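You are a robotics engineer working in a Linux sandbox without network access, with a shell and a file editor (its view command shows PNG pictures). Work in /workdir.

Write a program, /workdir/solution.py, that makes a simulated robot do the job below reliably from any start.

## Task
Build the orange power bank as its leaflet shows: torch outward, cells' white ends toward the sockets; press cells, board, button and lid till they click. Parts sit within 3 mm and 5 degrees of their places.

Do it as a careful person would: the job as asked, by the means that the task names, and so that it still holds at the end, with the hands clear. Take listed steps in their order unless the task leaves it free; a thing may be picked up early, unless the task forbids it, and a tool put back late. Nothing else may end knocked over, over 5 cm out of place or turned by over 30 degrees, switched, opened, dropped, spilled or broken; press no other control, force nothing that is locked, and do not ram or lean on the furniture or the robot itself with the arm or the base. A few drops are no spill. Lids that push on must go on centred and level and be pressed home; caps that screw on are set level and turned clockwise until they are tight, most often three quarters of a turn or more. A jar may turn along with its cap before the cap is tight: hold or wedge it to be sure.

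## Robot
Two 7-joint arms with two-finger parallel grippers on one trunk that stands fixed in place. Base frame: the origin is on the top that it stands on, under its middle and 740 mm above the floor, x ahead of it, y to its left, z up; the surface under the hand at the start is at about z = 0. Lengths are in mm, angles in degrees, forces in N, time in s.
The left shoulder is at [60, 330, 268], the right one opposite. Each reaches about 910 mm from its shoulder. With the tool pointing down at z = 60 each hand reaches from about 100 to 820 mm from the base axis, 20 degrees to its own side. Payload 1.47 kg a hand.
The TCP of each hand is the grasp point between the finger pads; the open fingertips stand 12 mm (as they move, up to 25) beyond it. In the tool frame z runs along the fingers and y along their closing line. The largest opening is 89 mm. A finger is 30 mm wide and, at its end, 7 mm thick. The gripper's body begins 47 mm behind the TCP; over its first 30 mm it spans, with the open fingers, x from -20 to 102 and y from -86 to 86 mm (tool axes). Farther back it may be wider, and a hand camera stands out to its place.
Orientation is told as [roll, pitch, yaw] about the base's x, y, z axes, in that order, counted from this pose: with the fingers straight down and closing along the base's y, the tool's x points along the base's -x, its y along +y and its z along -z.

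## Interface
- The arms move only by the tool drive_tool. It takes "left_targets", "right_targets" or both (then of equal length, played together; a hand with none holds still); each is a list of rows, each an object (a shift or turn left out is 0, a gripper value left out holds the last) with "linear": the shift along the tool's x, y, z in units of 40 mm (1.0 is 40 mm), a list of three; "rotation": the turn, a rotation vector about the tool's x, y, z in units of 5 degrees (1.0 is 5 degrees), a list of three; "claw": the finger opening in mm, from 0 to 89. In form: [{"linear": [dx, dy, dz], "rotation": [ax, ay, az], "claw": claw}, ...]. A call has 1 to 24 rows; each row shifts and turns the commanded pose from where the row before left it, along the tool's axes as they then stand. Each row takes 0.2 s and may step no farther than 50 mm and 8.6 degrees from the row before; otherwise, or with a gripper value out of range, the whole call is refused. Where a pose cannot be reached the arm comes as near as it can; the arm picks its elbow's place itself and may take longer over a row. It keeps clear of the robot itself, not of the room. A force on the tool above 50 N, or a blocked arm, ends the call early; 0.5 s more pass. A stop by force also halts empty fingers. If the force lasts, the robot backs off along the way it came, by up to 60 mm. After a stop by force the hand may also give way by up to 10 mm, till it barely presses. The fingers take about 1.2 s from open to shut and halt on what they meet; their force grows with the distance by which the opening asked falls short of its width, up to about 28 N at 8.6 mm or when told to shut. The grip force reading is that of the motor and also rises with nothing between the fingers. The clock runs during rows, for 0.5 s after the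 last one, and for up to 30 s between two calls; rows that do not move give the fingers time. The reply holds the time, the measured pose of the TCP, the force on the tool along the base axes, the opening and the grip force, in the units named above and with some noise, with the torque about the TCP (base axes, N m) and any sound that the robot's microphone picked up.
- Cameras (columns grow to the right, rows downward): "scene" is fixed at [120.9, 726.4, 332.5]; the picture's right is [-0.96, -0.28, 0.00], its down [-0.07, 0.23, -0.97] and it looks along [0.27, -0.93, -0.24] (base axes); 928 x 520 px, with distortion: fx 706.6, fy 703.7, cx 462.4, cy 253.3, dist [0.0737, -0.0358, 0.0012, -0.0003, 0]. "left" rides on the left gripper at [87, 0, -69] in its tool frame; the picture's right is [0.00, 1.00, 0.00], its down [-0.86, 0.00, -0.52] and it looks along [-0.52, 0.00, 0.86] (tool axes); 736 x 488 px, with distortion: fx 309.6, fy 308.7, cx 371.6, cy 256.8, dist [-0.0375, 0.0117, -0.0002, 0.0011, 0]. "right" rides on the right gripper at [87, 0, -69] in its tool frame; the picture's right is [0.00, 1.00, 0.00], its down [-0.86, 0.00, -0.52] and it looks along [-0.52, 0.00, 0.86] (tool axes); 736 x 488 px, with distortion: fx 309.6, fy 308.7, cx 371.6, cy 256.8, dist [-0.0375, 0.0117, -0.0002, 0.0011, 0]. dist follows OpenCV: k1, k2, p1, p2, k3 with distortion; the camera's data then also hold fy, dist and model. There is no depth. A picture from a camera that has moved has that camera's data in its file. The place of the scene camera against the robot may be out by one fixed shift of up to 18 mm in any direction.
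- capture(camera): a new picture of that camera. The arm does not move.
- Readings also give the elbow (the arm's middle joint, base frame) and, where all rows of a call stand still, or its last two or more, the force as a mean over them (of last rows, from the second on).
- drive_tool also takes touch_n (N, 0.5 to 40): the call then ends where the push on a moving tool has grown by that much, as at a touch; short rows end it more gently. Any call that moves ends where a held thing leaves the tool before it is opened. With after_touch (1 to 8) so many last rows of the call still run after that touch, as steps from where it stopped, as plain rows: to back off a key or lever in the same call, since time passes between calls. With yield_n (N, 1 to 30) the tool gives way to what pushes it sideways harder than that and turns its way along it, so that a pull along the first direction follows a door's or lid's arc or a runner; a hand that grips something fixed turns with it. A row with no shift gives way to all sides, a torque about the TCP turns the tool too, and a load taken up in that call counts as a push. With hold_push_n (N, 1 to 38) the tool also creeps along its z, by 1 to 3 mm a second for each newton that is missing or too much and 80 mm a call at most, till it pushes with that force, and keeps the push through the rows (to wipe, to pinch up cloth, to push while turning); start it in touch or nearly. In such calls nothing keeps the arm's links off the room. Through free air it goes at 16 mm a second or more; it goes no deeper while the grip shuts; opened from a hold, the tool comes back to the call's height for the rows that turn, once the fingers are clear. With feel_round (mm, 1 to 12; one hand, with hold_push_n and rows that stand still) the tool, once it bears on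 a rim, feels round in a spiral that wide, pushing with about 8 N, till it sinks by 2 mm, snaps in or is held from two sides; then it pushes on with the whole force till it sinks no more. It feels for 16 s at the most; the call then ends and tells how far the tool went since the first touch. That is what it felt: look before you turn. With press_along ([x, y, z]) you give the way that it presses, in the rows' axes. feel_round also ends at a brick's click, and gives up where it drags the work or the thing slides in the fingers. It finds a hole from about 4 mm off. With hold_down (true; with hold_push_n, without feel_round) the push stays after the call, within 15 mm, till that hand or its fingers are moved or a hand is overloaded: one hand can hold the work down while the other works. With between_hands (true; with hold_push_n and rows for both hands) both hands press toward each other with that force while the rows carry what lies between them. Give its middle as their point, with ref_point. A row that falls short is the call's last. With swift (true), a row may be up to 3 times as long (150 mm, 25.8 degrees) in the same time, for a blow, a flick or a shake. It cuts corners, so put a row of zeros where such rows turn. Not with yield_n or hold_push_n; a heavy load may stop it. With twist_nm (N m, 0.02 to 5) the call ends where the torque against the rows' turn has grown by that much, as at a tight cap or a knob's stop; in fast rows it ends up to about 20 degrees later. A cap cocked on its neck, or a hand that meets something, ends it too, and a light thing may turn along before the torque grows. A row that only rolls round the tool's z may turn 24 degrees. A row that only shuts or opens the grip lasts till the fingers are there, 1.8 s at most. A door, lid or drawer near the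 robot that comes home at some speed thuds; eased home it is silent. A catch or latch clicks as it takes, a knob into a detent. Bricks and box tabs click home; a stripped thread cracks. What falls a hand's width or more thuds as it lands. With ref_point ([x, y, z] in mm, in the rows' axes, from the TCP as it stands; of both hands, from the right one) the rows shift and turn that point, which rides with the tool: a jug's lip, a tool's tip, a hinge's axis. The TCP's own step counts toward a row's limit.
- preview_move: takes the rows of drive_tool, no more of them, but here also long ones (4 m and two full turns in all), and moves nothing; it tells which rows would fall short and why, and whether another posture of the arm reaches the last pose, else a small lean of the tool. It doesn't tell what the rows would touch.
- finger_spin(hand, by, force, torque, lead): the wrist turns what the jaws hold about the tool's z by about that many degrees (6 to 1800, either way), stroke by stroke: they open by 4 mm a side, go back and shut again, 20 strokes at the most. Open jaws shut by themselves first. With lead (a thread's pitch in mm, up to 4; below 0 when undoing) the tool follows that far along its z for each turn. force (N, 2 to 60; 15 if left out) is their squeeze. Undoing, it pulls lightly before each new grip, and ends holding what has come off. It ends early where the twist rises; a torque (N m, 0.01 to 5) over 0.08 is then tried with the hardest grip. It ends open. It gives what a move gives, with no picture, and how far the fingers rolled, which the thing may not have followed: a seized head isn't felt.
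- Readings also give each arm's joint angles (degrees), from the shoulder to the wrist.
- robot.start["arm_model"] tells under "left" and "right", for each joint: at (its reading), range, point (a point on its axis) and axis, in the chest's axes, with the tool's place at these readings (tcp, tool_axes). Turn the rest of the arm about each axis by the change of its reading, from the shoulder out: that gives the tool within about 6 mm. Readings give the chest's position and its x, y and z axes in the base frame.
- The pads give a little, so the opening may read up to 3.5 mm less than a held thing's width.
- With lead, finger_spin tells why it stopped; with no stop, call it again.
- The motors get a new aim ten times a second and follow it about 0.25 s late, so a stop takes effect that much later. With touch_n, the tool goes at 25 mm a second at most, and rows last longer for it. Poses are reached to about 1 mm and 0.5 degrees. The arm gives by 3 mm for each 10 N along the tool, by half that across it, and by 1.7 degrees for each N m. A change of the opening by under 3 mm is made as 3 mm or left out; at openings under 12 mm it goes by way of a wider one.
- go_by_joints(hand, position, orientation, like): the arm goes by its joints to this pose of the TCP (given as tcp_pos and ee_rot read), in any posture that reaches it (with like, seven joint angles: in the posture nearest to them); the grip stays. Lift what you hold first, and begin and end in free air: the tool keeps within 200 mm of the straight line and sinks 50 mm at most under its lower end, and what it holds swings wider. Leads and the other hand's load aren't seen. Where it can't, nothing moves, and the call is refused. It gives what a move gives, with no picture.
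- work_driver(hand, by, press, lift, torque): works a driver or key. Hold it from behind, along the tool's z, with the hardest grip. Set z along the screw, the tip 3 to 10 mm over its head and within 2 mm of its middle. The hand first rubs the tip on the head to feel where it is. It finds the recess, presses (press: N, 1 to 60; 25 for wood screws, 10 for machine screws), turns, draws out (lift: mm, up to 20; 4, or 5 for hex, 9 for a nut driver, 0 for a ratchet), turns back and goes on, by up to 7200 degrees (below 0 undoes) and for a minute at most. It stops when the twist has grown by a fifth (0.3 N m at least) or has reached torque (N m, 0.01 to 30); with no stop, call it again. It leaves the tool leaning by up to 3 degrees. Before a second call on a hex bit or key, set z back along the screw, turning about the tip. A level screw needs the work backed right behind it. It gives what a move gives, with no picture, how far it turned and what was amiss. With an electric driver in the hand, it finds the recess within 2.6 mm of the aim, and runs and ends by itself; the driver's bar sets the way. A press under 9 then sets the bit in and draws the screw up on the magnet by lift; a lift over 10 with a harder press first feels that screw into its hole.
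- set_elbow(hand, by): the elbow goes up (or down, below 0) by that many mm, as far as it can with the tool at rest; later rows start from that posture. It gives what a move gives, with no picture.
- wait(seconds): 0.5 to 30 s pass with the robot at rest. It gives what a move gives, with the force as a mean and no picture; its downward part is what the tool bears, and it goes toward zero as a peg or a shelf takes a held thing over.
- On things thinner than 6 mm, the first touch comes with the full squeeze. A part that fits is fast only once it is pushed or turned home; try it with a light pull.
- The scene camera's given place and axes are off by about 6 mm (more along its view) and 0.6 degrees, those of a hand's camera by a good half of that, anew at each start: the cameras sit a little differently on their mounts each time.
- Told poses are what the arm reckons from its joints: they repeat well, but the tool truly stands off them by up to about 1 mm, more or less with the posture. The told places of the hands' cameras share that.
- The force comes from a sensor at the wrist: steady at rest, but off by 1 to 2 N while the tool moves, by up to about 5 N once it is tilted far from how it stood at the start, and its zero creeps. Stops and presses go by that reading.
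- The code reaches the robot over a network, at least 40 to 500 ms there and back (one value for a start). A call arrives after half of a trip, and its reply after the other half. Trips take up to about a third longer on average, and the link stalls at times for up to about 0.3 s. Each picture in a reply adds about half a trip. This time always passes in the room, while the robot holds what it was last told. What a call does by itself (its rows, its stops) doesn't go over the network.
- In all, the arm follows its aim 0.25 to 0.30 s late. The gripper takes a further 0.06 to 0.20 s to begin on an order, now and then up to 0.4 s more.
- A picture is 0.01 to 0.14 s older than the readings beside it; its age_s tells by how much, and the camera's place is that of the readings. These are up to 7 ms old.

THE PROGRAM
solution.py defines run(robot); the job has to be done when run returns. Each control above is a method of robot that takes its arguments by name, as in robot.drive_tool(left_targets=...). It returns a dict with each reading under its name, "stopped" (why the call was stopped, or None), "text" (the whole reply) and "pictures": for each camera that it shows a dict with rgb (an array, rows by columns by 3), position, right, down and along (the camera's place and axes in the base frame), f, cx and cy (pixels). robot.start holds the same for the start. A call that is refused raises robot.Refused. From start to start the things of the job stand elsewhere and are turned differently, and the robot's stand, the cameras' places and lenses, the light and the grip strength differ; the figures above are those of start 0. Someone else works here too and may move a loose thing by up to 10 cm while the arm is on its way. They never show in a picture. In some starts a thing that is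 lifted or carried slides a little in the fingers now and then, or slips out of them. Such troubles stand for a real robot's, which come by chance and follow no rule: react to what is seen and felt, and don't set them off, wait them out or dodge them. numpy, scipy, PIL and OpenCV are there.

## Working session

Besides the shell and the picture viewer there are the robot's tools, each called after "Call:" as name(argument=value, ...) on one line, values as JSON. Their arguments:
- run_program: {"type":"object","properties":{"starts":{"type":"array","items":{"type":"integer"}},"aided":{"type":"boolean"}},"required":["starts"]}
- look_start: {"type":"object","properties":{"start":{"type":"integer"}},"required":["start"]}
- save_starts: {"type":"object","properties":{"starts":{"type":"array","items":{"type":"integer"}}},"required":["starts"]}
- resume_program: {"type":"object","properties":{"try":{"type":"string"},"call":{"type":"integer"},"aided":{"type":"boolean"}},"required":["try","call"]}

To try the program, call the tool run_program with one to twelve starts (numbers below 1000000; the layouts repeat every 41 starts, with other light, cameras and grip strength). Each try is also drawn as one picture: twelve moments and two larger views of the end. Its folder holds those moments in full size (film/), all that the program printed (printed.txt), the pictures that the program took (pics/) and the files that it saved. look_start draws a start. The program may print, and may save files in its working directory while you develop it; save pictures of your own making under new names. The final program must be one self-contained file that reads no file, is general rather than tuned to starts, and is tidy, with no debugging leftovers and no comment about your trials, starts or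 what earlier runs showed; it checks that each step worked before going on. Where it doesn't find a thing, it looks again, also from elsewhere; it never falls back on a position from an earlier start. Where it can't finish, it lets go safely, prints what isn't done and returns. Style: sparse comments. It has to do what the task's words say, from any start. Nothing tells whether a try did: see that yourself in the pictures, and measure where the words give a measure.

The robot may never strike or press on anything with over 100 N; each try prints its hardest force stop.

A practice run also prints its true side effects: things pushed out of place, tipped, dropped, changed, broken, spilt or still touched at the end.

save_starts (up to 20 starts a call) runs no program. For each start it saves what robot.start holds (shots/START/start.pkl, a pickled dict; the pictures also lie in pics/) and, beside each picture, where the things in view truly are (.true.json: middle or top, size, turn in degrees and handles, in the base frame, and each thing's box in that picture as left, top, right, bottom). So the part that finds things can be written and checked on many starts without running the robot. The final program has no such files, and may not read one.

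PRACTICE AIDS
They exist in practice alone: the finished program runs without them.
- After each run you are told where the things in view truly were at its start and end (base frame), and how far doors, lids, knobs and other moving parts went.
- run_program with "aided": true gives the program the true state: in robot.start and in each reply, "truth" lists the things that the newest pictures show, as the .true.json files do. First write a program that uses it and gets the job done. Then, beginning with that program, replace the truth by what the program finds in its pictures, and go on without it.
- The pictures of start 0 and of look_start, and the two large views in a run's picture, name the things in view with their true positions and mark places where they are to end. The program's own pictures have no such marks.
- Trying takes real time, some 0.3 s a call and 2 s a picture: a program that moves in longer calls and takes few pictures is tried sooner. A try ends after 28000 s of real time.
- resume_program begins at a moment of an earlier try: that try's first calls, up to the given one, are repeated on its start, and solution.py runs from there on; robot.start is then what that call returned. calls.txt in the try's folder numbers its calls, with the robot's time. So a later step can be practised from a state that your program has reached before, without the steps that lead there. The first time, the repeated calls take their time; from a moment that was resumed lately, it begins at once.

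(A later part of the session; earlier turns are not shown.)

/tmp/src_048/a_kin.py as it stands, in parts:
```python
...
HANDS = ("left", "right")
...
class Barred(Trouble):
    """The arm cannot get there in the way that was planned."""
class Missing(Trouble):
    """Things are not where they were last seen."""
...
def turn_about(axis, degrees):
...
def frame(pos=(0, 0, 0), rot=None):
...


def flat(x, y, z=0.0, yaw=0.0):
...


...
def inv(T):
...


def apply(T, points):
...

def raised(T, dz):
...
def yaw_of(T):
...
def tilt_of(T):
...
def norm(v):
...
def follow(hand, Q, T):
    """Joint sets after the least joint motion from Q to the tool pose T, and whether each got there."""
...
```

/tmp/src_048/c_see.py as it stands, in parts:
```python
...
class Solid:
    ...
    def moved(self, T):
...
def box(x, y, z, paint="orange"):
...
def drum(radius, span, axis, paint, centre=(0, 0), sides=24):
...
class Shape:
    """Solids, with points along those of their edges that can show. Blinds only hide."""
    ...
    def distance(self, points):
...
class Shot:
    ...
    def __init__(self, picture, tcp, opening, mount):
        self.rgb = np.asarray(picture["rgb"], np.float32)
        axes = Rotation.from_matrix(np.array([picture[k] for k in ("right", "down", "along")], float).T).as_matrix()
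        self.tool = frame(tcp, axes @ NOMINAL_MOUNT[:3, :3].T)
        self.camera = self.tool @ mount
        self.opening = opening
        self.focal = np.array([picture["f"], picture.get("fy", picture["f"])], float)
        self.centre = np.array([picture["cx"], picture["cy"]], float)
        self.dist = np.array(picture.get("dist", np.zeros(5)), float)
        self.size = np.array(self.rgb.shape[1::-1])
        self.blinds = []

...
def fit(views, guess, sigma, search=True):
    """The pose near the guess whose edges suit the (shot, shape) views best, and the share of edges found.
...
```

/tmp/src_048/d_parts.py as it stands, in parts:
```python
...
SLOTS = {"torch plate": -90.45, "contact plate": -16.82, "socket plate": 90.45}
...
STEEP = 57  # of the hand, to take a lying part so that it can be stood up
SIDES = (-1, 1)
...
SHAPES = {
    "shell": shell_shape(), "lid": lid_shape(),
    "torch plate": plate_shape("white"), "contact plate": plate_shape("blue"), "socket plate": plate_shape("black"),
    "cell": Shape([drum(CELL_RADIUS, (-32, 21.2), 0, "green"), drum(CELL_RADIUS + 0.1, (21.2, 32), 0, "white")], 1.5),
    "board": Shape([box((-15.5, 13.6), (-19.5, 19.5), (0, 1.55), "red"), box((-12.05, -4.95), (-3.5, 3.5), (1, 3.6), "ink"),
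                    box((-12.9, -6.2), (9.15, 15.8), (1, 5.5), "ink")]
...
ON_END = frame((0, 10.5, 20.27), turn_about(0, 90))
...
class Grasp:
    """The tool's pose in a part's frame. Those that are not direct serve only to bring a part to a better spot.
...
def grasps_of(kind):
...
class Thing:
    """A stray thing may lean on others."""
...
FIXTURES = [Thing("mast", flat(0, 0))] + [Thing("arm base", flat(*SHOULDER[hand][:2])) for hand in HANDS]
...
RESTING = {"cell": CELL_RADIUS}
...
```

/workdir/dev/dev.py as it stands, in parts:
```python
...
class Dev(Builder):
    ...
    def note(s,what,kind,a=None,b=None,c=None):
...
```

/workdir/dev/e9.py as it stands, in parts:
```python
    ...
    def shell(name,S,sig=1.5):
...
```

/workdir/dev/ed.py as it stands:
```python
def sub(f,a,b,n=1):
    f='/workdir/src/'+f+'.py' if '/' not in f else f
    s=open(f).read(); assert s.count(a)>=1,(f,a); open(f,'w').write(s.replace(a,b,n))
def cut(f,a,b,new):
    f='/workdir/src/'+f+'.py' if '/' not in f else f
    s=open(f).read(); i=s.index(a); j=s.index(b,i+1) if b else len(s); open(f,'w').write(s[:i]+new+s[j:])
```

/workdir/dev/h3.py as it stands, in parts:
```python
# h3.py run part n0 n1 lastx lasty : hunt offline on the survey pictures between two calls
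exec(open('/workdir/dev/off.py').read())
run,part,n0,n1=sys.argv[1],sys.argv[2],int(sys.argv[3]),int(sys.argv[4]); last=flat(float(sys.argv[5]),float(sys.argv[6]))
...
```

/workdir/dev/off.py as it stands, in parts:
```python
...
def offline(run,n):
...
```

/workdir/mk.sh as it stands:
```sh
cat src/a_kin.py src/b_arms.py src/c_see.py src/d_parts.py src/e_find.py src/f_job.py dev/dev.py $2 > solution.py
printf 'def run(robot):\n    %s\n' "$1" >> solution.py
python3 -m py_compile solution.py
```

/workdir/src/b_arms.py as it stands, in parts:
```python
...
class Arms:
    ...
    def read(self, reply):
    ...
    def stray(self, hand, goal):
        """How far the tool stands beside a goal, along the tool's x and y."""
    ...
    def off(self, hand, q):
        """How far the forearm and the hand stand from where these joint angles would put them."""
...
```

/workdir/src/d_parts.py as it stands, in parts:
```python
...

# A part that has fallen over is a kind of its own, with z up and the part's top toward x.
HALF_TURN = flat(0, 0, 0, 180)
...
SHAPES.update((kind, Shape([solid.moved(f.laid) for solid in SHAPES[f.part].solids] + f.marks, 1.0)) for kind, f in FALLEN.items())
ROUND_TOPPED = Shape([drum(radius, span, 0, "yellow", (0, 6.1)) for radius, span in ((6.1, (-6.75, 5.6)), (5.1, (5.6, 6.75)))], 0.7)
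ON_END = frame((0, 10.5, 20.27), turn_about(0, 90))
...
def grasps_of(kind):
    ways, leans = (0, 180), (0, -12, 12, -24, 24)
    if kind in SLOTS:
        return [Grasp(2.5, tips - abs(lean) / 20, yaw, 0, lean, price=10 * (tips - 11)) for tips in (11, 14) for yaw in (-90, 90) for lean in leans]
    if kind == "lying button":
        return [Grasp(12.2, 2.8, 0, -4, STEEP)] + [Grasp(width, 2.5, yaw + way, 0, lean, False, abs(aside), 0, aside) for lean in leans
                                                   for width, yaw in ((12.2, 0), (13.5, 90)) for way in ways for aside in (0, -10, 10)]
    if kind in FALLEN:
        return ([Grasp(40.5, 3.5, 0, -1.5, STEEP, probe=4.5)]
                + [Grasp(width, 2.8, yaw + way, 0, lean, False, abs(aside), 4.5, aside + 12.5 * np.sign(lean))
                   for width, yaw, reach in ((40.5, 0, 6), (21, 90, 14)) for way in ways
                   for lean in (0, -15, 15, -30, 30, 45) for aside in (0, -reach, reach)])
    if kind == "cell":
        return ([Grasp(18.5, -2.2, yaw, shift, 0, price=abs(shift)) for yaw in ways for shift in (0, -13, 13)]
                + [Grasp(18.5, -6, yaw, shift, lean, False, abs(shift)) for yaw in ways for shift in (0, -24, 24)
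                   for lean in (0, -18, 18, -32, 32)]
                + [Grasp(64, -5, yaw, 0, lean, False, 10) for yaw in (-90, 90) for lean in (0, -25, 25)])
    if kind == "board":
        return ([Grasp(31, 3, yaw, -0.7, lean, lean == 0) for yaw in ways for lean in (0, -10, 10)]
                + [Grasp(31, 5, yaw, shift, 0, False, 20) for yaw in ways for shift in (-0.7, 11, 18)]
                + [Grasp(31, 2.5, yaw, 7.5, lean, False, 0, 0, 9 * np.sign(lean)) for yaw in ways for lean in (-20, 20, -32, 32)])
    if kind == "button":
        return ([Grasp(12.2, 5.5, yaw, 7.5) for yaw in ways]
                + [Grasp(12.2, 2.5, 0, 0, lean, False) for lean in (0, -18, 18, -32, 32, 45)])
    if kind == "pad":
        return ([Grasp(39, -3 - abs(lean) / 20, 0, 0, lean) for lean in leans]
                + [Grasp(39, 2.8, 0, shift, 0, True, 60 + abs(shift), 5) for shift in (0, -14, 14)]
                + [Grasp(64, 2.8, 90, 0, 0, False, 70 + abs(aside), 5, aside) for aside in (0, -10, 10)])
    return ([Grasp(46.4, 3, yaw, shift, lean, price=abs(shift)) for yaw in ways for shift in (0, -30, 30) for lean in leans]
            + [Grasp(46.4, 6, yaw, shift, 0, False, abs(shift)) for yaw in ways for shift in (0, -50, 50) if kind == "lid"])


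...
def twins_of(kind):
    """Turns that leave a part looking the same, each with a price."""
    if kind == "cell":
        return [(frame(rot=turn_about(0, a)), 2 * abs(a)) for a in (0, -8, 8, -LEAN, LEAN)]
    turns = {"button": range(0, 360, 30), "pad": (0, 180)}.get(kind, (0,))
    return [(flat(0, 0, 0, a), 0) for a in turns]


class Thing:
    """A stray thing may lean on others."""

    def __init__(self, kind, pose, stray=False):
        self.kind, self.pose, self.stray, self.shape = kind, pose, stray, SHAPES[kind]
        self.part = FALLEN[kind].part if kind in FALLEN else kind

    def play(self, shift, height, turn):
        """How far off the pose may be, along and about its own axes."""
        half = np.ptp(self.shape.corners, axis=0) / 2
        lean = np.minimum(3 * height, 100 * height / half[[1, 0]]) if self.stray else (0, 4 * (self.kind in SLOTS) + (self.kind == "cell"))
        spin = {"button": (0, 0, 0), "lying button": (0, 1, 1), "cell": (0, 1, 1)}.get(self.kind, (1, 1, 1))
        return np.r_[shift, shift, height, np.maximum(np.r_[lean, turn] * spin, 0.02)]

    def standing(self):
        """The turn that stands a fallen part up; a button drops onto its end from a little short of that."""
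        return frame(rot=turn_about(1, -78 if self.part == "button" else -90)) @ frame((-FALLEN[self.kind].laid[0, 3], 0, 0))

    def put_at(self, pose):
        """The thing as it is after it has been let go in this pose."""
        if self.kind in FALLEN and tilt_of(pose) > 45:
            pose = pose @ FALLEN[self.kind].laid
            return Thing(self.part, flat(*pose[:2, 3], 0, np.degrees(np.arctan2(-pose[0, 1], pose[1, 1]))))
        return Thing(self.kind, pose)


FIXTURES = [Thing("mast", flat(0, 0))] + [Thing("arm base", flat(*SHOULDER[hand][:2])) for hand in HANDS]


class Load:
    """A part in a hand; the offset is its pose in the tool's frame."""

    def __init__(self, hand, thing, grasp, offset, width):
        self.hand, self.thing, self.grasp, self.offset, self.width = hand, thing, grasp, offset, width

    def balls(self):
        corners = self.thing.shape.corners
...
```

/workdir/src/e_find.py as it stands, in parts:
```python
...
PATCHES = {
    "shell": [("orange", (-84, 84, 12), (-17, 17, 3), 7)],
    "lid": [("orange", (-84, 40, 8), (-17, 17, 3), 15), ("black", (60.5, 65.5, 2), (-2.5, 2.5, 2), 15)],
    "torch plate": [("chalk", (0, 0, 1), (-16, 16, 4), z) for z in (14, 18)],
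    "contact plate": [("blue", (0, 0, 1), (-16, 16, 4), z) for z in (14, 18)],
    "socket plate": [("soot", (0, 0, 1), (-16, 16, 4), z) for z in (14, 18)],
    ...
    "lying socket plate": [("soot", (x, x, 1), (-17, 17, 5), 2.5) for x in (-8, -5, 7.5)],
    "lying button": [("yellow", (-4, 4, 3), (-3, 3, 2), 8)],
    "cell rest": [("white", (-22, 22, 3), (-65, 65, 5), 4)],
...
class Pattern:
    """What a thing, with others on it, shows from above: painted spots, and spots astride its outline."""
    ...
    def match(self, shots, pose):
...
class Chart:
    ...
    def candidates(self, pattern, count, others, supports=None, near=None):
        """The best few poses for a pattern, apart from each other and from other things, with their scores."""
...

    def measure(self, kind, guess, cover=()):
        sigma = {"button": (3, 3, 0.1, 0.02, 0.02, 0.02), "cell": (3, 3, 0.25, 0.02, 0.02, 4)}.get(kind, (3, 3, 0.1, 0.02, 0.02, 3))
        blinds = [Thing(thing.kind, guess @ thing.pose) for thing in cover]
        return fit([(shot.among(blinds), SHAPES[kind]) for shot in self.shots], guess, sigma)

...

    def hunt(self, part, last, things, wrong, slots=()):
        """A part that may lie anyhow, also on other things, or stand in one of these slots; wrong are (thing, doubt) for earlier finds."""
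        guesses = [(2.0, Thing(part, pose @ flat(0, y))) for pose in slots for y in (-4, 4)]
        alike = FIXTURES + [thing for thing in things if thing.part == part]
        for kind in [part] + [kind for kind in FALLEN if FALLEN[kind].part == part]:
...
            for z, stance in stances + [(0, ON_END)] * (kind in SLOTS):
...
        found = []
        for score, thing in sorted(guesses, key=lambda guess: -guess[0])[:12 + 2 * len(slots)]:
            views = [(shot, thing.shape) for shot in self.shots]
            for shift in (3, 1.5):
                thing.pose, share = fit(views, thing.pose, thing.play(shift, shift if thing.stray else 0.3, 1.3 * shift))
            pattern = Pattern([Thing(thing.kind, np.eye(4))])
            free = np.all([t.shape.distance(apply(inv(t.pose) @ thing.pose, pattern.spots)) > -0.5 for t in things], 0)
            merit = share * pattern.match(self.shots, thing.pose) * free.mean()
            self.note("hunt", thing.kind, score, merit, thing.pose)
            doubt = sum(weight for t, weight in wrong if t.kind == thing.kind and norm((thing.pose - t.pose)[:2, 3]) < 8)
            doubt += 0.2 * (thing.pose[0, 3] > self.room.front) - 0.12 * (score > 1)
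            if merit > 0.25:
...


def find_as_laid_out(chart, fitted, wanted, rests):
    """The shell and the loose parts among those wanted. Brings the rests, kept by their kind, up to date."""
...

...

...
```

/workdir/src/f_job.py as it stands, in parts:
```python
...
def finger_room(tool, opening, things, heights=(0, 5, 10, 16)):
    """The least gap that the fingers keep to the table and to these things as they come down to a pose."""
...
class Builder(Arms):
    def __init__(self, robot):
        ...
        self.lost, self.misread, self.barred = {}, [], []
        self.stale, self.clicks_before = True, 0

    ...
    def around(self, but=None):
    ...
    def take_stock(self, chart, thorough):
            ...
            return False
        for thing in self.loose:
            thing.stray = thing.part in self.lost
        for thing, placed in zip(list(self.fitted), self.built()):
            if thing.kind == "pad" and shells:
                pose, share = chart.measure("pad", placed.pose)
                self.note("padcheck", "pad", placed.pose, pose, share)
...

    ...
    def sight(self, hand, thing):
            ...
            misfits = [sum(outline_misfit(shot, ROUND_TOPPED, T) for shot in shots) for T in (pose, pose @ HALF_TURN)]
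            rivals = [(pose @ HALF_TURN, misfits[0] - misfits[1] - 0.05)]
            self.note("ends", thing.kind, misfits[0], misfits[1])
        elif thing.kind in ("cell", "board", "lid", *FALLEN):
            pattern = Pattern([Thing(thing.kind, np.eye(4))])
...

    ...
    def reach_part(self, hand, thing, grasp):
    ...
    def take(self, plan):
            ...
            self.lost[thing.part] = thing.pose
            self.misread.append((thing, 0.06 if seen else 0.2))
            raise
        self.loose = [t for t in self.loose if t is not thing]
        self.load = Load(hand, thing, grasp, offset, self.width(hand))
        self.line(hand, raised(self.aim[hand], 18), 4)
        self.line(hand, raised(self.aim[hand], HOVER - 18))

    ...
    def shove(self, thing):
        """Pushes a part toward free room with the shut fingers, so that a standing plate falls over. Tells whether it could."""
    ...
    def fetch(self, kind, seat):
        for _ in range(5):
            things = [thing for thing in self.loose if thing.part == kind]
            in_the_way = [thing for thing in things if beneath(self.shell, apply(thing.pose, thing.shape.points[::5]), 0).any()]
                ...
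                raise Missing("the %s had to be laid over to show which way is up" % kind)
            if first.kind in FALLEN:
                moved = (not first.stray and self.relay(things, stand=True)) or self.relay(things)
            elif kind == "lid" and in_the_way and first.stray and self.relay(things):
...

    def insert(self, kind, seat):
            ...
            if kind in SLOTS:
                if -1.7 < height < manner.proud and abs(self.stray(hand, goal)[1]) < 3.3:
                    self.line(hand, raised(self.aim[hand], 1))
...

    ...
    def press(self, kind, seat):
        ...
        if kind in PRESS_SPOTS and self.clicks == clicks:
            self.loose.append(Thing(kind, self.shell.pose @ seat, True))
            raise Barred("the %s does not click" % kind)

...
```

```bash
cd /workdir && sed -n 1,94p src/c_see.py | grep -n "corners" ; python3 - <<'E'
exec(open('/workdir/dev/ed.py').read())
sub('f_job','abs(self.stray(hand, goal)[1]) < 3.3','abs(self.stray(hand, goal)[1]) < 4.3')
cut('d_parts','# A part that has fallen over','ROUND_TOPPED =','''# A part that has fallen over is a kind of its own, with z up. It is righted, or brought a step nearer to that,
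# by a turn that takes its -x end down; a part that is let go short of level drops the rest of the way.
HALF_TURN = flat(0, 0, 0, 180)
PLATE_LAID = frame((-10.5, 0, 1.24), turn_about(1, 90))
Fallen = collections.namedtuple("Fallen", "part laid turn marks")
FALLEN = {
    "lying torch plate": Fallen("torch plate", PLATE_LAID, 90, [drum(6.3, (2, 2.6), 2, "ink", (3, 0)), drum(4.6, (2, 2.9), 2, "yellow", (3, 0))]),
    "prone torch plate": Fallen("torch plate", PLATE_LAID @ HALF_TURN, 90, []),
    "lying contact plate": Fallen("contact plate", PLATE_LAID, 90, [box((-2.3, 7.6), (s * 6.1, s * 16.1), (2, 2.6), "ink") for s in SIDES]),
    "lying socket plate": Fallen("socket plate", PLATE_LAID, 90, [box((-2, 4.2), (s * 2.2, s * 15.7), (2, 2.6), "ink") for s in SIDES]),
    "prone board": Fallen("board", frame((0, 0, 8.2), turn_about(1, 180)), 108, []),
    "lying button": Fallen("button", frame((-6.75, 0, 6.1), turn_about(1, 90)), 78, []),
    "upturned button": Fallen("button", frame((0, 0, 13.5), turn_about(1, 180)), 66, []),
}
SHAPES.update((kind, Shape([solid.moved(f.laid) for solid in SHAPES[f.part].solids] + f.marks, 1.0)) for kind, f in FALLEN.items())
''')
cut('d_parts','    if kind == "lying button":','    if kind == "cell":','''    if kind == "lying button":
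        return [Grasp(12.2, 2.8, 0, -4, STEEP)] + [
            Grasp(width, 2, yaw + way, 0, lean, False, abs(aside), 0, aside + 6 * np.sign(lean))
            for width, yaw in ((12.2, 0), (13.5, 90)) for way in ways for lean in leans for aside in ((0, 4 * np.sign(lean)) if lean else (0, -9, 9))]
    if kind == "upturned button":
        return [Grasp(12.2, 2.8, 0, -6, STEEP)] + [Grasp(12.2, 5.5, yaw, 7.5, 0, False) for yaw in ways]
    if kind in FALLEN:
        long, short, shift = (39, 30, 2.5) if kind == "prone board" else (40.5, 21, -1.5)
        return ([Grasp(long, 3.5, 0, shift, STEEP, probe=4.5)]
                + [Grasp(width, 2.8, yaw + way, 0, lean, False, abs(aside), 4.5, aside + 12.5 * np.sign(lean))
                   for width, yaw, reach in ((long, 0, 6), (short, 90, 14)) for way in ways
                   for lean in (0, -15, 15, -30, 30, 45) for aside in (0, -reach, reach)])
''')
sub('d_parts','''            + [Grasp(46.4, 6, yaw, shift, 0, False, abs(shift)) for yaw in ways for shift in (0, -50, 50) if kind == "lid"])''',
'''            + [Grasp(46.4, tips, yaw, shift, 0, False, abs(shift) + 4 * tips) for tips in (6, 10) for yaw in ways
               for shift in (0, -50, 50, -72, 72) if kind == "lid"])''')
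sub('d_parts','''turns = {"button": range(0, 360, 30), "pad": (0, 180)}.get(kind, (0,))''','''turns = range(0, 360, 30) if kind in ("button", "upturned button") else (0, 180) if kind == "pad" else (0,)''')
cut('d_parts','class Thing:','FIXTURES =','''class Thing:
    """A stray thing may lean on others. Sure is the weight of what has shown which way round it lies."""

    def __init__(self, kind, pose, stray=False, sure=0.05):
        self.kind, self.pose, self.stray, self.sure, self.shape = kind, pose, stray, sure, SHAPES[kind]
        self.part = FALLEN[kind].part if kind in FALLEN else kind

    def play(self, shift, height, turn):
        """How far off the pose may be, along and about its own axes."""
        half = np.ptp(self.shape.corners, axis=0) / 2
        lean = np.minimum(3 * height, 100 * height / half[[1, 0]]) if self.stray else (0, 4 * (self.kind in SLOTS) + (self.kind == "cell"))
        spin = (0, 1, 1) if self.kind in ("cell", "lying button") else self.part != "button"
        return np.r_[shift, shift, height, np.maximum(np.r_[lean, turn] * spin, 0.02)]

    def foot(self, pose):
        """The middle of the edge that is lowest in this pose."""
        return self.shape.corners[np.argmin(apply(pose, self.shape.corners)[:, 2])] * [1, 0, 1]

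    def standing(self):
        turn = frame(rot=turn_about(1, -FALLEN[self.kind].turn))
        return turn @ frame(-self.foot(turn))

    def put_at(self, pose):
        """The thing as it is after it has been let go in this pose."""
        if self.kind not in FALLEN or tilt_of(pose) < 45:
            return Thing(self.kind, pose, sure=self.sure)
        thing = Thing(self.part, pose @ FALLEN[self.kind].laid)
        if self.kind == "upturned button":
            thing = Thing("lying button", thing.pose @ inv(FALLEN["lying button"].laid), sure=1)
        foot = thing.foot(thing.pose)
        yaw = np.degrees(np.arctan2(-pose[0, 1], pose[1, 1])) + 180 * (thing.pose[:3, 1] @ pose[:3, 1] < 0)
        thing.pose = flat(*apply(thing.pose, foot)[:2], 0, yaw) @ flat(-foot[0], 0)
        return thing


''')
sub('e_find','''    "lying button": [(''','''    "prone board": [("red", (-11, 13, 5), (-16, 16, 5), 8.2)],
    "lying button": [(''')
cut('e_find','    def hunt(','def find_as_laid_out','''    def follow(self, thing):
        """The pose of a rest that may have been pushed a little."""
        fits = [self.measure(thing.kind, thing.pose)]
        if fits[0][1] < 0.6:
            fits += [self.measure(thing.kind, thing.pose @ flat(x, y), doubt=6) for x, y in itertools.product((0, -14, 14, -28, 28), repeat=2)]
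        pose, share = max(fits, key=lambda f: f[1])
        self.note("confirm", thing.kind, fits[0][1], share, pose)
        return pose if share > 0.6 else thing.pose

    def settle(self, thing, others):
        """Fits a guessed thing to the pictures and tells how well it suits them."""
        views = [(shot, thing.shape) for shot in self.shots]
        for shift in (3, 1.5):
            thing.pose, share = fit(views, thing.pose, thing.play(shift, shift if thing.stray else 0.3, 1.3 * shift))
        pattern = Pattern([Thing(thing.kind, np.eye(4))])
        free = np.all([t.shape.distance(apply(inv(t.pose) @ thing.pose, pattern.spots)) > -0.5 for t in others], 0)
        return share * pattern.match(self.shots, thing.pose) * free.mean()

    def hunt(self, part, last, things, wrong, slots=()):
        """A part that may lie anyhow, also on other things, or stand in one of these slots; wrong are (thing, doubt) for earlier finds."""
        def rated(thing, bonus=0.0):
            merit = self.settle(thing, things)
            doubt = sum(weight for t, weight in wrong if t.kind == thing.kind and norm((thing.pose - t.pose)[:2, 3]) < 8)
            doubt += 0.2 * (thing.pose[0, 3] > self.room.front) + norm((thing.pose - last)[:2, 3]) / 2500
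            self.note("hunt", thing.kind, bonus, merit, thing.pose)
            return [(merit + bonus - doubt, merit, thing)] * int(merit > 0.25)

        guesses, alike = [], FIXTURES + [thing for thing in things if thing.part == part]
        for kind in [part] + [kind for kind in FALLEN if FALLEN[kind].part == part and kind in PATCHES]:
            stances = [(z, flat(0, 0, z + RESTING.get(kind, 0))) for z in ((0, 4, 12) if kind in SLOTS else (0, 6, 12, 20))]
            for z, stance in stances + [(0, ON_END)] * (kind in SLOTS):
                found = self.candidates(Pattern([Thing(kind, stance)]), 3, alike if z else FIXTURES + things, things if z > 4 else None, last[:2, 3])
                guesses += [(score, Thing(kind, place @ stance, kind not in SLOTS or z > 4)) for score, place in found]
        found = [f for pose in slots for y in (-4, 4) for f in rated(Thing(part, pose @ flat(0, y)), 0.12)]
        found += [f for _, thing in sorted(guesses, key=lambda guess: -guess[0])[:12] for f in rated(thing)]
        for _, merit, thing in sorted(found, key=lambda f: -f[0])[:1]:
            if merit < 0.7 and thing.kind not in SLOTS:
                found += [f for pose in leanings(thing) for f in rated(Thing(thing.kind, pose, True), -0.04)]
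        return [Thing(thing.kind, thing.pose, True) for _, _, thing in sorted(found, key=lambda f: -f[0])[:1]]


def leanings(thing):
    """Poses in which a thing leans steeply, with its top about where it is now."""
    top = np.array([0, 0, thing.shape.corners[:, 2].max()])
    for axis, side in itertools.product((0,) if thing.kind == "lid" else (1,) if thing.part in ("cell", "button") else (0, 1), SIDES):
        pose = flat(*apply(thing.pose, top), yaw_of(thing.pose)) @ frame(rot=turn_about(axis, 28 * side)) @ frame(-top)
        yield raised(pose, max(0, -apply(pose, thing.shape.corners)[:, 2].min()))


''')
cut('e_find','    def measure(','        blinds =','''    def measure(self, kind, guess, cover=(), doubt=3):
        sigma = (doubt, doubt, 0.25 if kind == "cell" else 0.1, 0.02, 0.02, {"button": 0.02, "cell": 4}.get(kind, doubt))
''')
sub('f_job','''        for thing in self.loose:
            thing.stray = thing.part in self.lost
''','''        for thing in self.loose:
            thing.stray = thing.part in self.lost
        for rest in self.rests.values() if self.lost else ():
            rest.pose = chart.follow(rest)
''')
sub('f_job','''            rivals = [(pose @ HALF_TURN, misfits[0] - misfits[1] - 0.05)]
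''','''            thing.sure -= misfits[0] - misfits[1]
            rivals = [(pose @ HALF_TURN, -thing.sure)]
            thing.sure = abs(thing.sure) + 0.1
''')
sub('f_job','''elif thing.kind in ("cell", "board", "lid", *FALLEN):''','''elif thing.part not in ("shell", "pad", "button") and thing.kind not in SLOTS:''')
sub('f_job','''            self.misread.append((thing, 0.06 if seen else 0.2))
            raise
''','''            self.misread.append((thing, 0.06 if seen else 0.2))
            self.fumbles += seen
            raise
        self.fumbles = 0
''')
sub('f_job','''self.stale, self.clicks_before = True, 0''','''self.stale, self.clicks_before, self.fumbles = True, 0, 0''')
sub('f_job','''        for _ in range(5):
            things = [thing''','''        for _ in range(7):
            things = [thing''')
sub('f_job','''            if first.kind in FALLEN:
                moved''','''            if first.stray and self.fumbles > 2 and not slotted and self.shove(first):
                self.fumbles = 0
                raise Missing("the %s had to be pushed clear" % kind)
            if first.kind in FALLEN:
                moved''')
sub('f_job','''            self.loose.append(Thing(kind, self.shell.pose @ seat, True))
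            raise Barred("the %s does not click"''','''            upturned = kind == "button" and kind in self.lost
            self.loose.append(Thing("upturned button" if upturned else kind, self.shell.pose @ seat, True))
            raise Barred("the %s does not click"''')
sub('f_job','> 20:\n                    raise','> 36:\n                    raise')
E
python3 dev/h3.py 049_start7 lid 715 728 220 -98; python3 dev/h3.py 049_start50 board 345 363 147 -202;  python3 dev/h3.py 049_start3 board 365 385 295 -539
```

```text
10:        self.corners = np.vstack([np.c_[outline, np.full(n, h)] for h in (low, high)])[:, order]
12:        self.offsets = (self.corners @ self.normals.T).max(0)
21:        solid.corners, solid.normals = apply(T, self.corners), self.normals @ T[:3, :3].T
22:        solid.offsets = (solid.corners @ solid.normals.T).max(0)
37:    """A rectangle with its corners cut or rounded, drawn out along an axis."""
54:        self.corners = np.vstack([s.corners for s in solids])
55:        self.hull = np.vstack([s.corners for s in every])
59:                count = max(1, int(round(norm(s.corners[a] - s.corners[b]) / spacing)))
61:            base += len(s.corners)
64:        points = self.corners[a] + rows[:, 6:] * (self.corners[b] - self.corners[a])
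68:        self.tangents = unit(self.corners[b] - self.corners[a])[keep]
lid 0.00 0.44 [ 240.79 -115.79    4.87] tilt 12
lid 0.00 0.44 [ 240.78 -115.67    5.07] tilt 12
lid 0.00 0.43 [ 240.77 -115.9     4.63] tilt 11
lid 0.00 0.40 [ 241.83 -119.33   11.06] tilt 2
lid 0.00 0.05 [ 317.13 -134.82   12.09] tilt 5
lid 0.00 0.02 [ 319.09 -149.79   20.5 ] tilt 4
lid 0.00 0.03 [260.44 -61.73  10.18] tilt 5
lid 0.00 0.03 [ 332.6  -139.5     8.83] tilt 1
lid 0.00 0.15 [ 128.03 -139.35    5.84] tilt 12
lid 0.00 0.03 [261.72 -59.79   5.34] tilt 4
lid 0.00 0.05 [230.18 -85.    18.29] tilt 5
lid -0.04 0.39 [ 241.82 -119.29   10.9 ] tilt 2
lid -0.04 0.88 [ 241.13 -115.19   12.15] tilt 32
-> [('lid', array([ 241.13, -115.19,   12.15]), np.float64(12.40825526824714))] 11.864954948425293
prone board 0.00 0.81 [ 160.61 -186.73   -0.03] tilt 3
board 0.00 0.37 [ 160.17 -186.65    6.87] tilt 2
prone board 0.00 0.34 [ 165.73 -180.32    6.07] tilt 26
prone board 0.00 0.36 [ 165.83 -180.04    6.66] tilt 29
board 0.00 0.15 [ 163.63 -180.95    5.1 ] tilt 4
board 0.00 0.12 [ 168.52 -177.53    9.65] tilt 2
prone board 0.00 0.11 [ 165.41 -178.52   15.69] tilt 4
board 0.00 0.09 [ 164.92 -174.92   15.57] tilt 8
-> [('prone board', array([ 160.61, -186.73,   -0.03]), np.float64(21.22221558407762))] 2.9617950916290283
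board 0.00 0.71 [ 322.85 -541.69    7.22] tilt 18
board 0.00 0.70 [ 322.85 -541.69    7.2 ] tilt 18
board 0.00 0.21 [ 320.24 -543.05   13.58] tilt 17
prone board 0.00 0.33 [ 321.19 -540.38    0.63] tilt 17
prone board 0.00 0.36 [ 321.06 -542.41    2.37] tilt 18
prone board 0.00 0.12 [ 321.31 -544.15   23.5 ] tilt 23
-> [('board', array([ 322.85, -541.69,    7.22]), np.float64(-85.91325066570627))] 2.483778953552246
```

```bash
cd /workdir && python3 - <<'E'
exec(open('/workdir/dev/ed.py').read())
sub('d_parts','''        foot = thing.foot(thing.pose)
        yaw = np.degrees(np.arctan2(-pose[0, 1], pose[1, 1])) + 180 * (thing.pose[:3, 1] @ pose[:3, 1] < 0)
''','''        foot, yaw = thing.foot(thing.pose), np.degrees(np.arctan2(-thing.pose[0, 1], thing.pose[1, 1]))
''')
E
python3 - <<'E'
exec(open('/workdir/dev/off.py').read())
for k in FALLEN:
    t=Thing(k,np.eye(4)); P=flat(300,0,0,30)@t.standing(); r=t.put_at(P); g=grasps_of(k)[0]; tool=P@g.pose
    print(k,'->',r.kind,r.pose[:3,3],'%.0f'%yaw_of(r.pose),'low %.1f'%apply(P,t.shape.corners)[:,2].min(),'lean %.0f'%(180-tilt_of(tool)),'room pick %.1f put %.1f'%(finger_room(g.pose,g.width,[]),finger_room(tool,g.width+4.5,[])))
# contact of the button grasps
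for g in grasps_of('lying button'):
    c=apply(inv(g.tips),[0,0,6.1])
    if abs(g.tips[1,1])>.9 and g.tips[1,1]>0: print(c,g.price)
B=offline('049_start7',728); B.note=lambda *a:None
print(B.todo[0][0],[t.kind for t in B.loose])
lid=Thing('lid',flat(241.13,-115.19,12.15,12.4)@frame(rot=turn_about(0,32)),True); print(apply(lid.pose,lid.shape.corners)[:,2].min())
B.loose=[lid]
for g in grasps_of('lid'):
    r=[B.reach_part(h,lid,g).cost for h in HANDS]
    if min(r)<1e9: print(g.tips[:3,3],g.direct,r,finger_room(lid.pose@g.pose,52.4,B.around(lid)))
E
```

```text
lying torch plate -> torch plate [301.07   0.62   0.  ] 30 low 0.0 lean 33 room pick 2.3 put 2.1
prone torch plate -> torch plate [298.93  -0.62   0.  ] -150 low 0.0 lean 33 room pick 2.3 put 2.1
lying contact plate -> contact plate [301.07   0.62   0.  ] 30 low 0.0 lean 33 room pick 2.3 put 2.1
lying socket plate -> socket plate [301.07   0.62   0.  ] 30 low 0.0 lean 33 room pick 2.3 put 2.1
prone board -> board [287.01  -7.5    0.  ] 30 low 0.0 lean 51 room pick 2.3 put 3.7
lying button -> button [294.72  -3.05   0.  ] 30 low 0.0 lean 21 room pick 1.6 put 0.9
upturned button -> lying button [294.15  -3.37   0.  ] 30 low 0.0 lean 9 room pick 1.6 put 3.8
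[-8.2   0.    0.56] 186.96
[ 0.   0.  -4.1] 0.0
[ 9.   0.  -4.1] 9.0
[-9.   0.  -4.1] 9.0
[ 5.56  0.   -2.72] 17.759999999999998
[ 9.47  0.   -3.55] 21.759999999999998
[-5.56  0.   -2.72] 17.759999999999998
[-9.47  0.   -3.55] 21.759999999999998
[ 5.88  0.   -1.54] 47.04
[ 9.54  0.   -3.17] 51.04
[-5.88  0.   -1.54] 47.04
[-9.54  0.   -3.17] 51.04
lid []
-0.14412693021035317
[0. 0. 6.] False [np.float64(27.211086130824015), np.float64(55.53309006512976)] 0.9170128930218411
[-50.   0.   6.] False [np.float64(27.037525025905566), np.float64(63.68613945859043)] 0.9170128930218411
[50.  0.  6.] False [np.float64(27.187388299351138), np.float64(54.26537366104581)] 0.9170128930218411
[-72.   0.   6.] False [np.float64(27.52737544649825), np.float64(74.02755789587198)] 0.9170128930218411
[72.  0.  6.] False [np.float64(27.42558522873258), np.float64(50.3003887886254)] 0.9170128930218411
[0. 0. 6.] False [np.float64(29.023041893718894), np.float64(57.34559272278696)] 0.8260125869157235
[-50.   0.   6.] False [np.float64(28.867229115873233), np.float64(65.48208817727561)] 0.8260125869157235
[50.  0.  6.] False [np.float64(28.875291865092073), np.float64(53.64729484600355)] 0.8260125869157235
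[-72.   0.   6.] False [np.float64(29.31829307875534), np.float64(75.74068922209028)] 0.8260125869157235
[72.  0.  6.] False [np.float64(29.142636917032863), np.float64(49.648690953341195)] 0.8260125869157235
[ 0.  0. 10.] False [np.float64(14.651836282967368), np.float64(43.245505005028136)] 4.309205277647543
[-50.   0.  10.] False [np.float64(14.472523883346426), np.float64(51.34419199270858)] 4.309205277647543
[50.  0. 10.] False [np.float64(14.618297969326605), np.float64(39.29867583854558)] 4.309205277647543
[-72.   0.  10.] False [np.float64(14.95846767346417), np.float64(61.69545899484146)] 4.309205277647543
[72.  0. 10.] False [np.float64(14.862845210875491), np.float64(36.65473201825975)] 4.309205277647543
[ 0.  0. 10.] False [np.float64(15.733843623385582), np.float64(44.32285899999905)] 4.218204971541425
[-50.   0.  10.] False [np.float64(15.572406161490514), np.float64(52.40406414499085)] 4.218204971541425
[50.  0. 10.] False [np.float64(15.576653651258411), np.float64(37.98588517520714)] 4.218204971541425
[-72.   0.  10.] False [np.float64(16.019824908750678), np.float64(62.6800455656529)] 4.218204971541425
[72.  0. 10.] False [np.float64(15.849973233193277), np.float64(35.31744645578868)] 4.218204971541425
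```

```bash
cd /workdir && sh mk.sh 'attempt(Dev(robot),drops=(7,8,11),seed=3)'
```

```text
(no output)
```

Call:
run_program(starts=[44,50,6,7,3,9], aided=true)

```text
start 44: the program ran to its end; ended at 3572 s after 1783 calls; force stops 0; side effects: none; picture: runs/050_start44/film.png
truly, at the start (base frame, mm): orange bank shell middle [235.0, -368.0, 6.0], turned 42.0 degrees; white torch plate middle [218.0, -506.0, 15.0], turned -103.0 degrees; blue contact plate middle [210.0, -543.0, 15.0], turned -103.0 degrees; black socket plate middle [202.0, -580.0, 15.0], turned -103.0 degrees; grey foam pad middle [364.0, -555.0, 15.0], turned -90.0 degrees; grey foam pad middle [426.0, -555.0, 15.0], turned -90.0 degrees; green battery cell middle [81.0, -501.0, 9.0], turned 64.0 degrees; green battery cell middle [277.0, -89.0, 9.0], turned 140.0 degrees; green battery cell middle [433.0, -459.0, 9.0], turned -94.0 degrees; red power board middle [295.0, -540.0, 17.0], turned -93.0 degrees; yellow push button middle [214.0, -647.0, 7.0], turned -47.0 degrees; orange bank lid middle [372.0, -382.0, 7.0], turned -89.0 degrees; grey plate rest middle [210.0, -543.0, 5.0], turned -103.0 degrees; leaflet middle [569.0, 200.0, 133.0], turned -90.0 degrees; white cell rest middle [255.0, -205.0, 3.0], turned -90.0 degrees; leaflet middle [566.0, -400.0, 133.0], turned -92.0 degrees
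truly, at the end (base frame, mm): orange bank shell middle [237.0, -365.0, 6.0], turned 44.0 degrees; white torch plate middle [172.0, -427.0, 14.0], turned 44.0 degrees; blue contact plate middle [225.0, -377.0, 14.0], turned 44.0 degrees; black socket plate middle [303.0, -303.0, 14.0], turned 43.0 degrees; grey foam pad middle [198.0, -402.0, 23.0], turned 44.0 degrees; grey foam pad middle [251.0, -351.0, 23.0], turned -136.0 degrees; green battery cell middle [258.0, -360.0, 12.0], turned 44.0 degrees; green battery cell middle [206.0, -410.0, 12.0], turned 44.0 degrees; green battery cell middle [243.0, -344.0, 12.0], turned 44.0 degrees; green battery cell middle [191.0, -394.0, 12.0], turned 44.0 degrees; red power board middle [289.0, -316.0, 14.0], turned 44.0 degrees; yellow push button middle [283.0, -321.0, 21.0], turned -144.0 degrees; orange bank lid middle [237.0, -365.0, 20.0], turned 44.0 degrees; leaflet middle [569.0, 200.0, 133.0], turned -90.0 degrees; port board rest middle [215.0, 335.0, 7.0], turned -90.0 degrees
DONE

start 50: the program ran to its end; ended at 1182 s after 753 calls; force stops 0; side effects: none; picture: runs/050_start50/film.png
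truly, at the start (base frame, mm): orange bank shell middle [143.0, -123.0, 6.0], turned 152.0 degrees; white torch plate middle [174.0, -253.0, 15.0], turned -96.0 degrees; blue contact plate middle [170.0, -291.0, 15.0], turned -96.0 degrees; black socket plate middle [166.0, -329.0, 15.0], turned -96.0 degrees; grey foam pad middle [367.0, -303.0, 15.0], turned -86.0 degrees; grey foam pad middle [428.0, -298.0, 15.0], turned -86.0 degrees; green battery cell middle [218.0, 59.0, 13.0], turned -75.0 degrees; green battery cell middle [383.0, 82.0, 9.0], turned 22.0 degrees; green battery cell middle [289.0, 148.0, 9.0], turned -151.0 degrees; green battery cell middle [120.0, 114.0, 9.0], turned 7.0 degrees; red power board middle [259.0, -244.0, 17.0], turned -74.0 degrees; yellow push button middle [284.0, -67.0, 7.0], turned 21.0 degrees; orange bank lid middle [389.0, -119.0, 7.0], turned -94.0 degrees; leaflet middle [568.0, -130.0, 133.0], turned -91.0 degrees; foam pad rest middle [398.0, -301.0, 7.0], turned -86.0 degrees; power board rest middle [259.0, -243.0, 7.0], turned -74.0 degrees
truly, at the end (base frame, mm): orange bank shell middle [142.0, -118.0, 6.0], turned 152.0 degrees; red power board middle [79.0, -85.0, 14.0], turned 152.0 degrees; yellow push button middle [87.0, -89.0, 21.0], turned 14.0 degrees; orange bank lid middle [142.0, -118.0, 20.0], turned 152.0 degrees; leaflet middle [569.0, 450.0, 133.0], turned -90.0 degrees; purple back cover middle [275.0, 450.0, 35.0], turned -90.0 degrees; clamped phone middle [279.0, 450.0, 19.0], turned -90.0 degrees; red scrap tray middle [330.0, 605.0, 10.0], turned -90.0 degrees
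DONE

start 6: the program ran to its end; ended at 1149 s after 767 calls; force stops 0; side effects: none; picture: runs/050_start6/film.png
truly, at the start (base frame, mm): orange bank shell middle [203.0, -122.0, 6.0], turned -138.0 degrees; white torch plate middle [252.0, -306.0, 15.0], turned -107.0 degrees; blue contact plate middle [241.0, -343.0, 15.0], turned -107.0 degrees; black socket plate middle [231.0, -379.0, 15.0], turned -107.0 degrees; grey foam pad middle [421.0, -204.0, 15.0], turned -94.0 degrees; grey foam pad middle [483.0, -208.0, 15.0], turned -94.0 degrees; green battery cell middle [335.0, 186.0, 9.0], turned -166.0 degrees; green battery cell middle [296.0, 121.0, 9.0], turned -111.0 degrees; green battery cell middle [370.0, 103.0, 11.0], turned -97.0 degrees; green battery cell middle [142.0, 78.0, 9.0], turned -132.0 degrees; red power board middle [344.0, -237.0, 17.0], turned -97.0 degrees; yellow push button middle [336.0, -367.0, 7.0], turned 28.0 degrees; orange bank lid middle [441.0, 65.0, 7.0], turned -93.0 degrees; foam pad rest middle [452.0, -206.0, 7.0], turned -94.0 degrees; power board rest middle [344.0, -236.0, 7.0], turned -97.0 degrees; leaflet middle [619.0, -118.0, 133.0], turned -90.0 degrees
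truly, at the end (base frame, mm): orange bank shell middle [200.0, -117.0, 6.0], turned -139.0 degrees; white torch plate middle [269.0, -58.0, 14.0], turned -139.0 degrees; red power board middle [146.0, -163.0, 14.0], turned -139.0 degrees; yellow push button middle [152.0, -158.0, 21.0], turned -97.0 degrees; orange bank lid middle [200.0, -117.0, 20.0], turned -139.0 degrees; leaflet middle [619.0, 450.0, 133.0], turned -90.0 degrees
DONE

start 7: the program ran to its end; ended at 1040 s after 694 calls; force stops 0; side effects: none; picture: runs/050_start7/film.png
truly, at the start (base frame, mm): orange bank shell middle [177.0, -87.0, 6.0], turned 9.0 degrees; white torch plate middle [200.0, -253.0, 15.0], turned -76.0 degrees; blue contact plate middle [209.0, -290.0, 15.0], turned -76.0 degrees; black socket plate middle [217.0, -327.0, 15.0], turned -76.0 degrees; grey foam pad middle [381.0, -363.0, 15.0], turned -93.0 degrees; grey foam pad middle [443.0, -366.0, 15.0], turned -93.0 degrees; green battery cell middle [203.0, -176.0, 9.0], turned -133.0 degrees; green battery cell middle [316.0, -62.0, 9.0], turned -95.0 degrees; green battery cell middle [161.0, 40.0, 9.0], turned 17.0 degrees; green battery cell middle [337.0, -174.0, 9.0], turned 107.0 degrees; red power board middle [328.0, -259.0, 17.0], turned -93.0 degrees; yellow push button middle [313.0, -331.0, 7.0], turned 133.0 degrees; orange bank lid middle [440.0, -85.0, 7.0], turned 84.0 degrees; leaflet middle [617.0, -101.0, 133.0], turned -92.0 degrees; white cell rest middle [305.0, 45.0, 3.0], turned -90.0 degrees; grey plate rest middle [209.0, -290.0, 5.0], turned -76.0 degrees
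truly, at the end (base frame, mm): orange bank shell middle [180.0, -90.0, 6.0], turned 9.0 degrees; red power board middle [251.0, -80.0, 14.0], turned 9.0 degrees; yellow push button middle [243.0, -81.0, 21.0], turned -91.0 degrees; orange bank lid middle [180.0, -90.0, 20.0], turned 9.0 degrees; leaflet middle [619.0, 450.0, 133.0], turned -90.0 degrees
DONE

start 3: the program ran to its end; ended at 1675 s after 854 calls; force stops 0; side effects: none; picture: runs/050_start3/film.png
truly, at the start (base frame, mm): orange bank shell middle [236.0, -368.0, 6.0], turned 42.0 degrees; white torch plate middle [219.0, -506.0, 15.0], turned -103.0 degrees; blue contact plate middle [210.0, -543.0, 15.0], turned -103.0 degrees; black socket plate middle [202.0, -580.0, 15.0], turned -103.0 degrees; grey foam pad middle [364.0, -555.0, 15.0], turned -90.0 degrees; grey foam pad middle [426.0, -555.0, 15.0], turned -90.0 degrees; green battery cell middle [125.0, -145.0, 9.0], turned -57.0 degrees; green battery cell middle [81.0, -501.0, 9.0], turned 65.0 degrees; green battery cell middle [277.0, -89.0, 9.0], turned 140.0 degrees; green battery cell middle [434.0, -458.0, 9.0], turned -94.0 degrees; red power board middle [295.0, -539.0, 17.0], turned -93.0 degrees; yellow push button middle [214.0, -647.0, 7.0], turned -47.0 degrees; orange bank lid middle [372.0, -382.0, 7.0], turned -89.0 degrees; leaflet middle [569.0, 200.0, 133.0], turned -90.0 degrees; grey plate rest middle [210.0, -543.0, 5.0], turned -103.0 degrees; purple back cover middle [275.0, 200.0, 35.0], turned -90.0 degrees
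truly, at the end (base frame, mm): orange bank shell middle [239.0, -370.0, 6.0], turned 42.0 degrees; white torch plate middle [172.0, -431.0, 14.0], turned 42.0 degrees; blue contact plate middle [227.0, -381.0, 14.0], turned 42.0 degrees; black socket plate middle [305.0, -309.0, 14.0], turned 42.0 degrees; grey foam pad middle [364.0, -555.0, 15.0], turned -90.0 degrees; grey foam pad middle [426.0, -555.0, 15.0], turned -90.0 degrees; green battery cell middle [260.0, -365.0, 12.0], turned 42.0 degrees; green battery cell middle [207.0, -414.0, 12.0], turned 42.0 degrees; green battery cell middle [192.0, -398.0, 12.0], turned 42.0 degrees; green battery cell middle [246.0, -349.0, 12.0], turned 42.0 degrees; red power board middle [320.0, -550.0, 12.0], turned -88.0 degrees; yellow push button middle [214.0, -647.0, 7.0], turned -47.0 degrees; orange bank lid middle [372.0, -382.0, 7.0], turned -89.0 degrees; power board rest middle [295.0, -539.0, 7.0], turned -93.0 degrees; foam pad rest middle [395.0, -555.0, 7.0], turned -90.0 degrees; grey plate rest middle [210.0, -543.0, 5.0], turned -103.0 degrees
TROUBLE the board cannot be brought to its place

start 9: the program ran to its end; ended at 2645 s after 1528 calls; force stops 0; side effects: none; picture: runs/050_start9/film.png
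truly, at the start (base frame, mm): orange bank shell middle [143.0, -123.0, 6.0], turned 152.0 degrees; white torch plate middle [174.0, -254.0, 15.0], turned -96.0 degrees; blue contact plate middle [170.0, -291.0, 15.0], turned -96.0 degrees; black socket plate middle [165.0, -329.0, 15.0], turned -96.0 degrees; grey foam pad middle [366.0, -303.0, 15.0], turned -86.0 degrees; grey foam pad middle [428.0, -299.0, 15.0], turned -86.0 degrees; green battery cell middle [218.0, 59.0, 13.0], turned -76.0 degrees; green battery cell middle [383.0, 82.0, 9.0], turned 22.0 degrees; green battery cell middle [289.0, 148.0, 9.0], turned -151.0 degrees; green battery cell middle [120.0, 114.0, 9.0], turned 7.0 degrees; red power board middle [259.0, -244.0, 17.0], turned -74.0 degrees; yellow push button middle [284.0, -67.0, 7.0], turned 21.0 degrees; orange bank lid middle [389.0, -119.0, 7.0], turned -94.0 degrees; leaflet middle [568.0, -130.0, 133.0], turned -91.0 degrees; foam pad rest middle [397.0, -301.0, 7.0], turned -86.0 degrees; white cell rest middle [258.0, 29.0, 3.0], turned -86.0 degrees
truly, at the end (base frame, mm): orange bank shell middle [146.0, -119.0, 6.0], turned 153.0 degrees; white torch plate middle [226.0, -159.0, 14.0], turned 153.0 degrees; blue contact plate middle [161.0, -126.0, 14.0], turned 152.0 degrees; black socket plate middle [65.0, -78.0, 14.0], turned 153.0 degrees; grey foam pad middle [193.0, -143.0, 23.0], turned 153.0 degrees; grey foam pad middle [129.0, -96.0, 23.0], turned 155.0 degrees; green battery cell middle [124.0, -120.0, 12.0], turned 153.0 degrees; green battery cell middle [198.0, -133.0, 12.0], turned 153.0 degrees; green battery cell middle [134.0, -100.0, 12.0], turned 153.0 degrees; red power board middle [82.0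, -87.0, 14.0], turned 154.0 degrees; yellow push button middle [90.0, -90.0, 21.0], turned -168.0 degrees; orange bank lid middle [275.0, -97.0, 7.0], turned 153.0 degrees; white cell rest middle [258.0, 29.0, 3.0], turned -86.0 degrees; leaflet middle [568.0, -130.0, 133.0], turned -91.0 degrees; purple back cover middle [275.0, 450.0, 35.0], turned -90.0 degrees; power board rest middle [259.0, -243.0, 7.0], turned -74.0 degrees
TROUBLE the pad cannot be brought to its place
```

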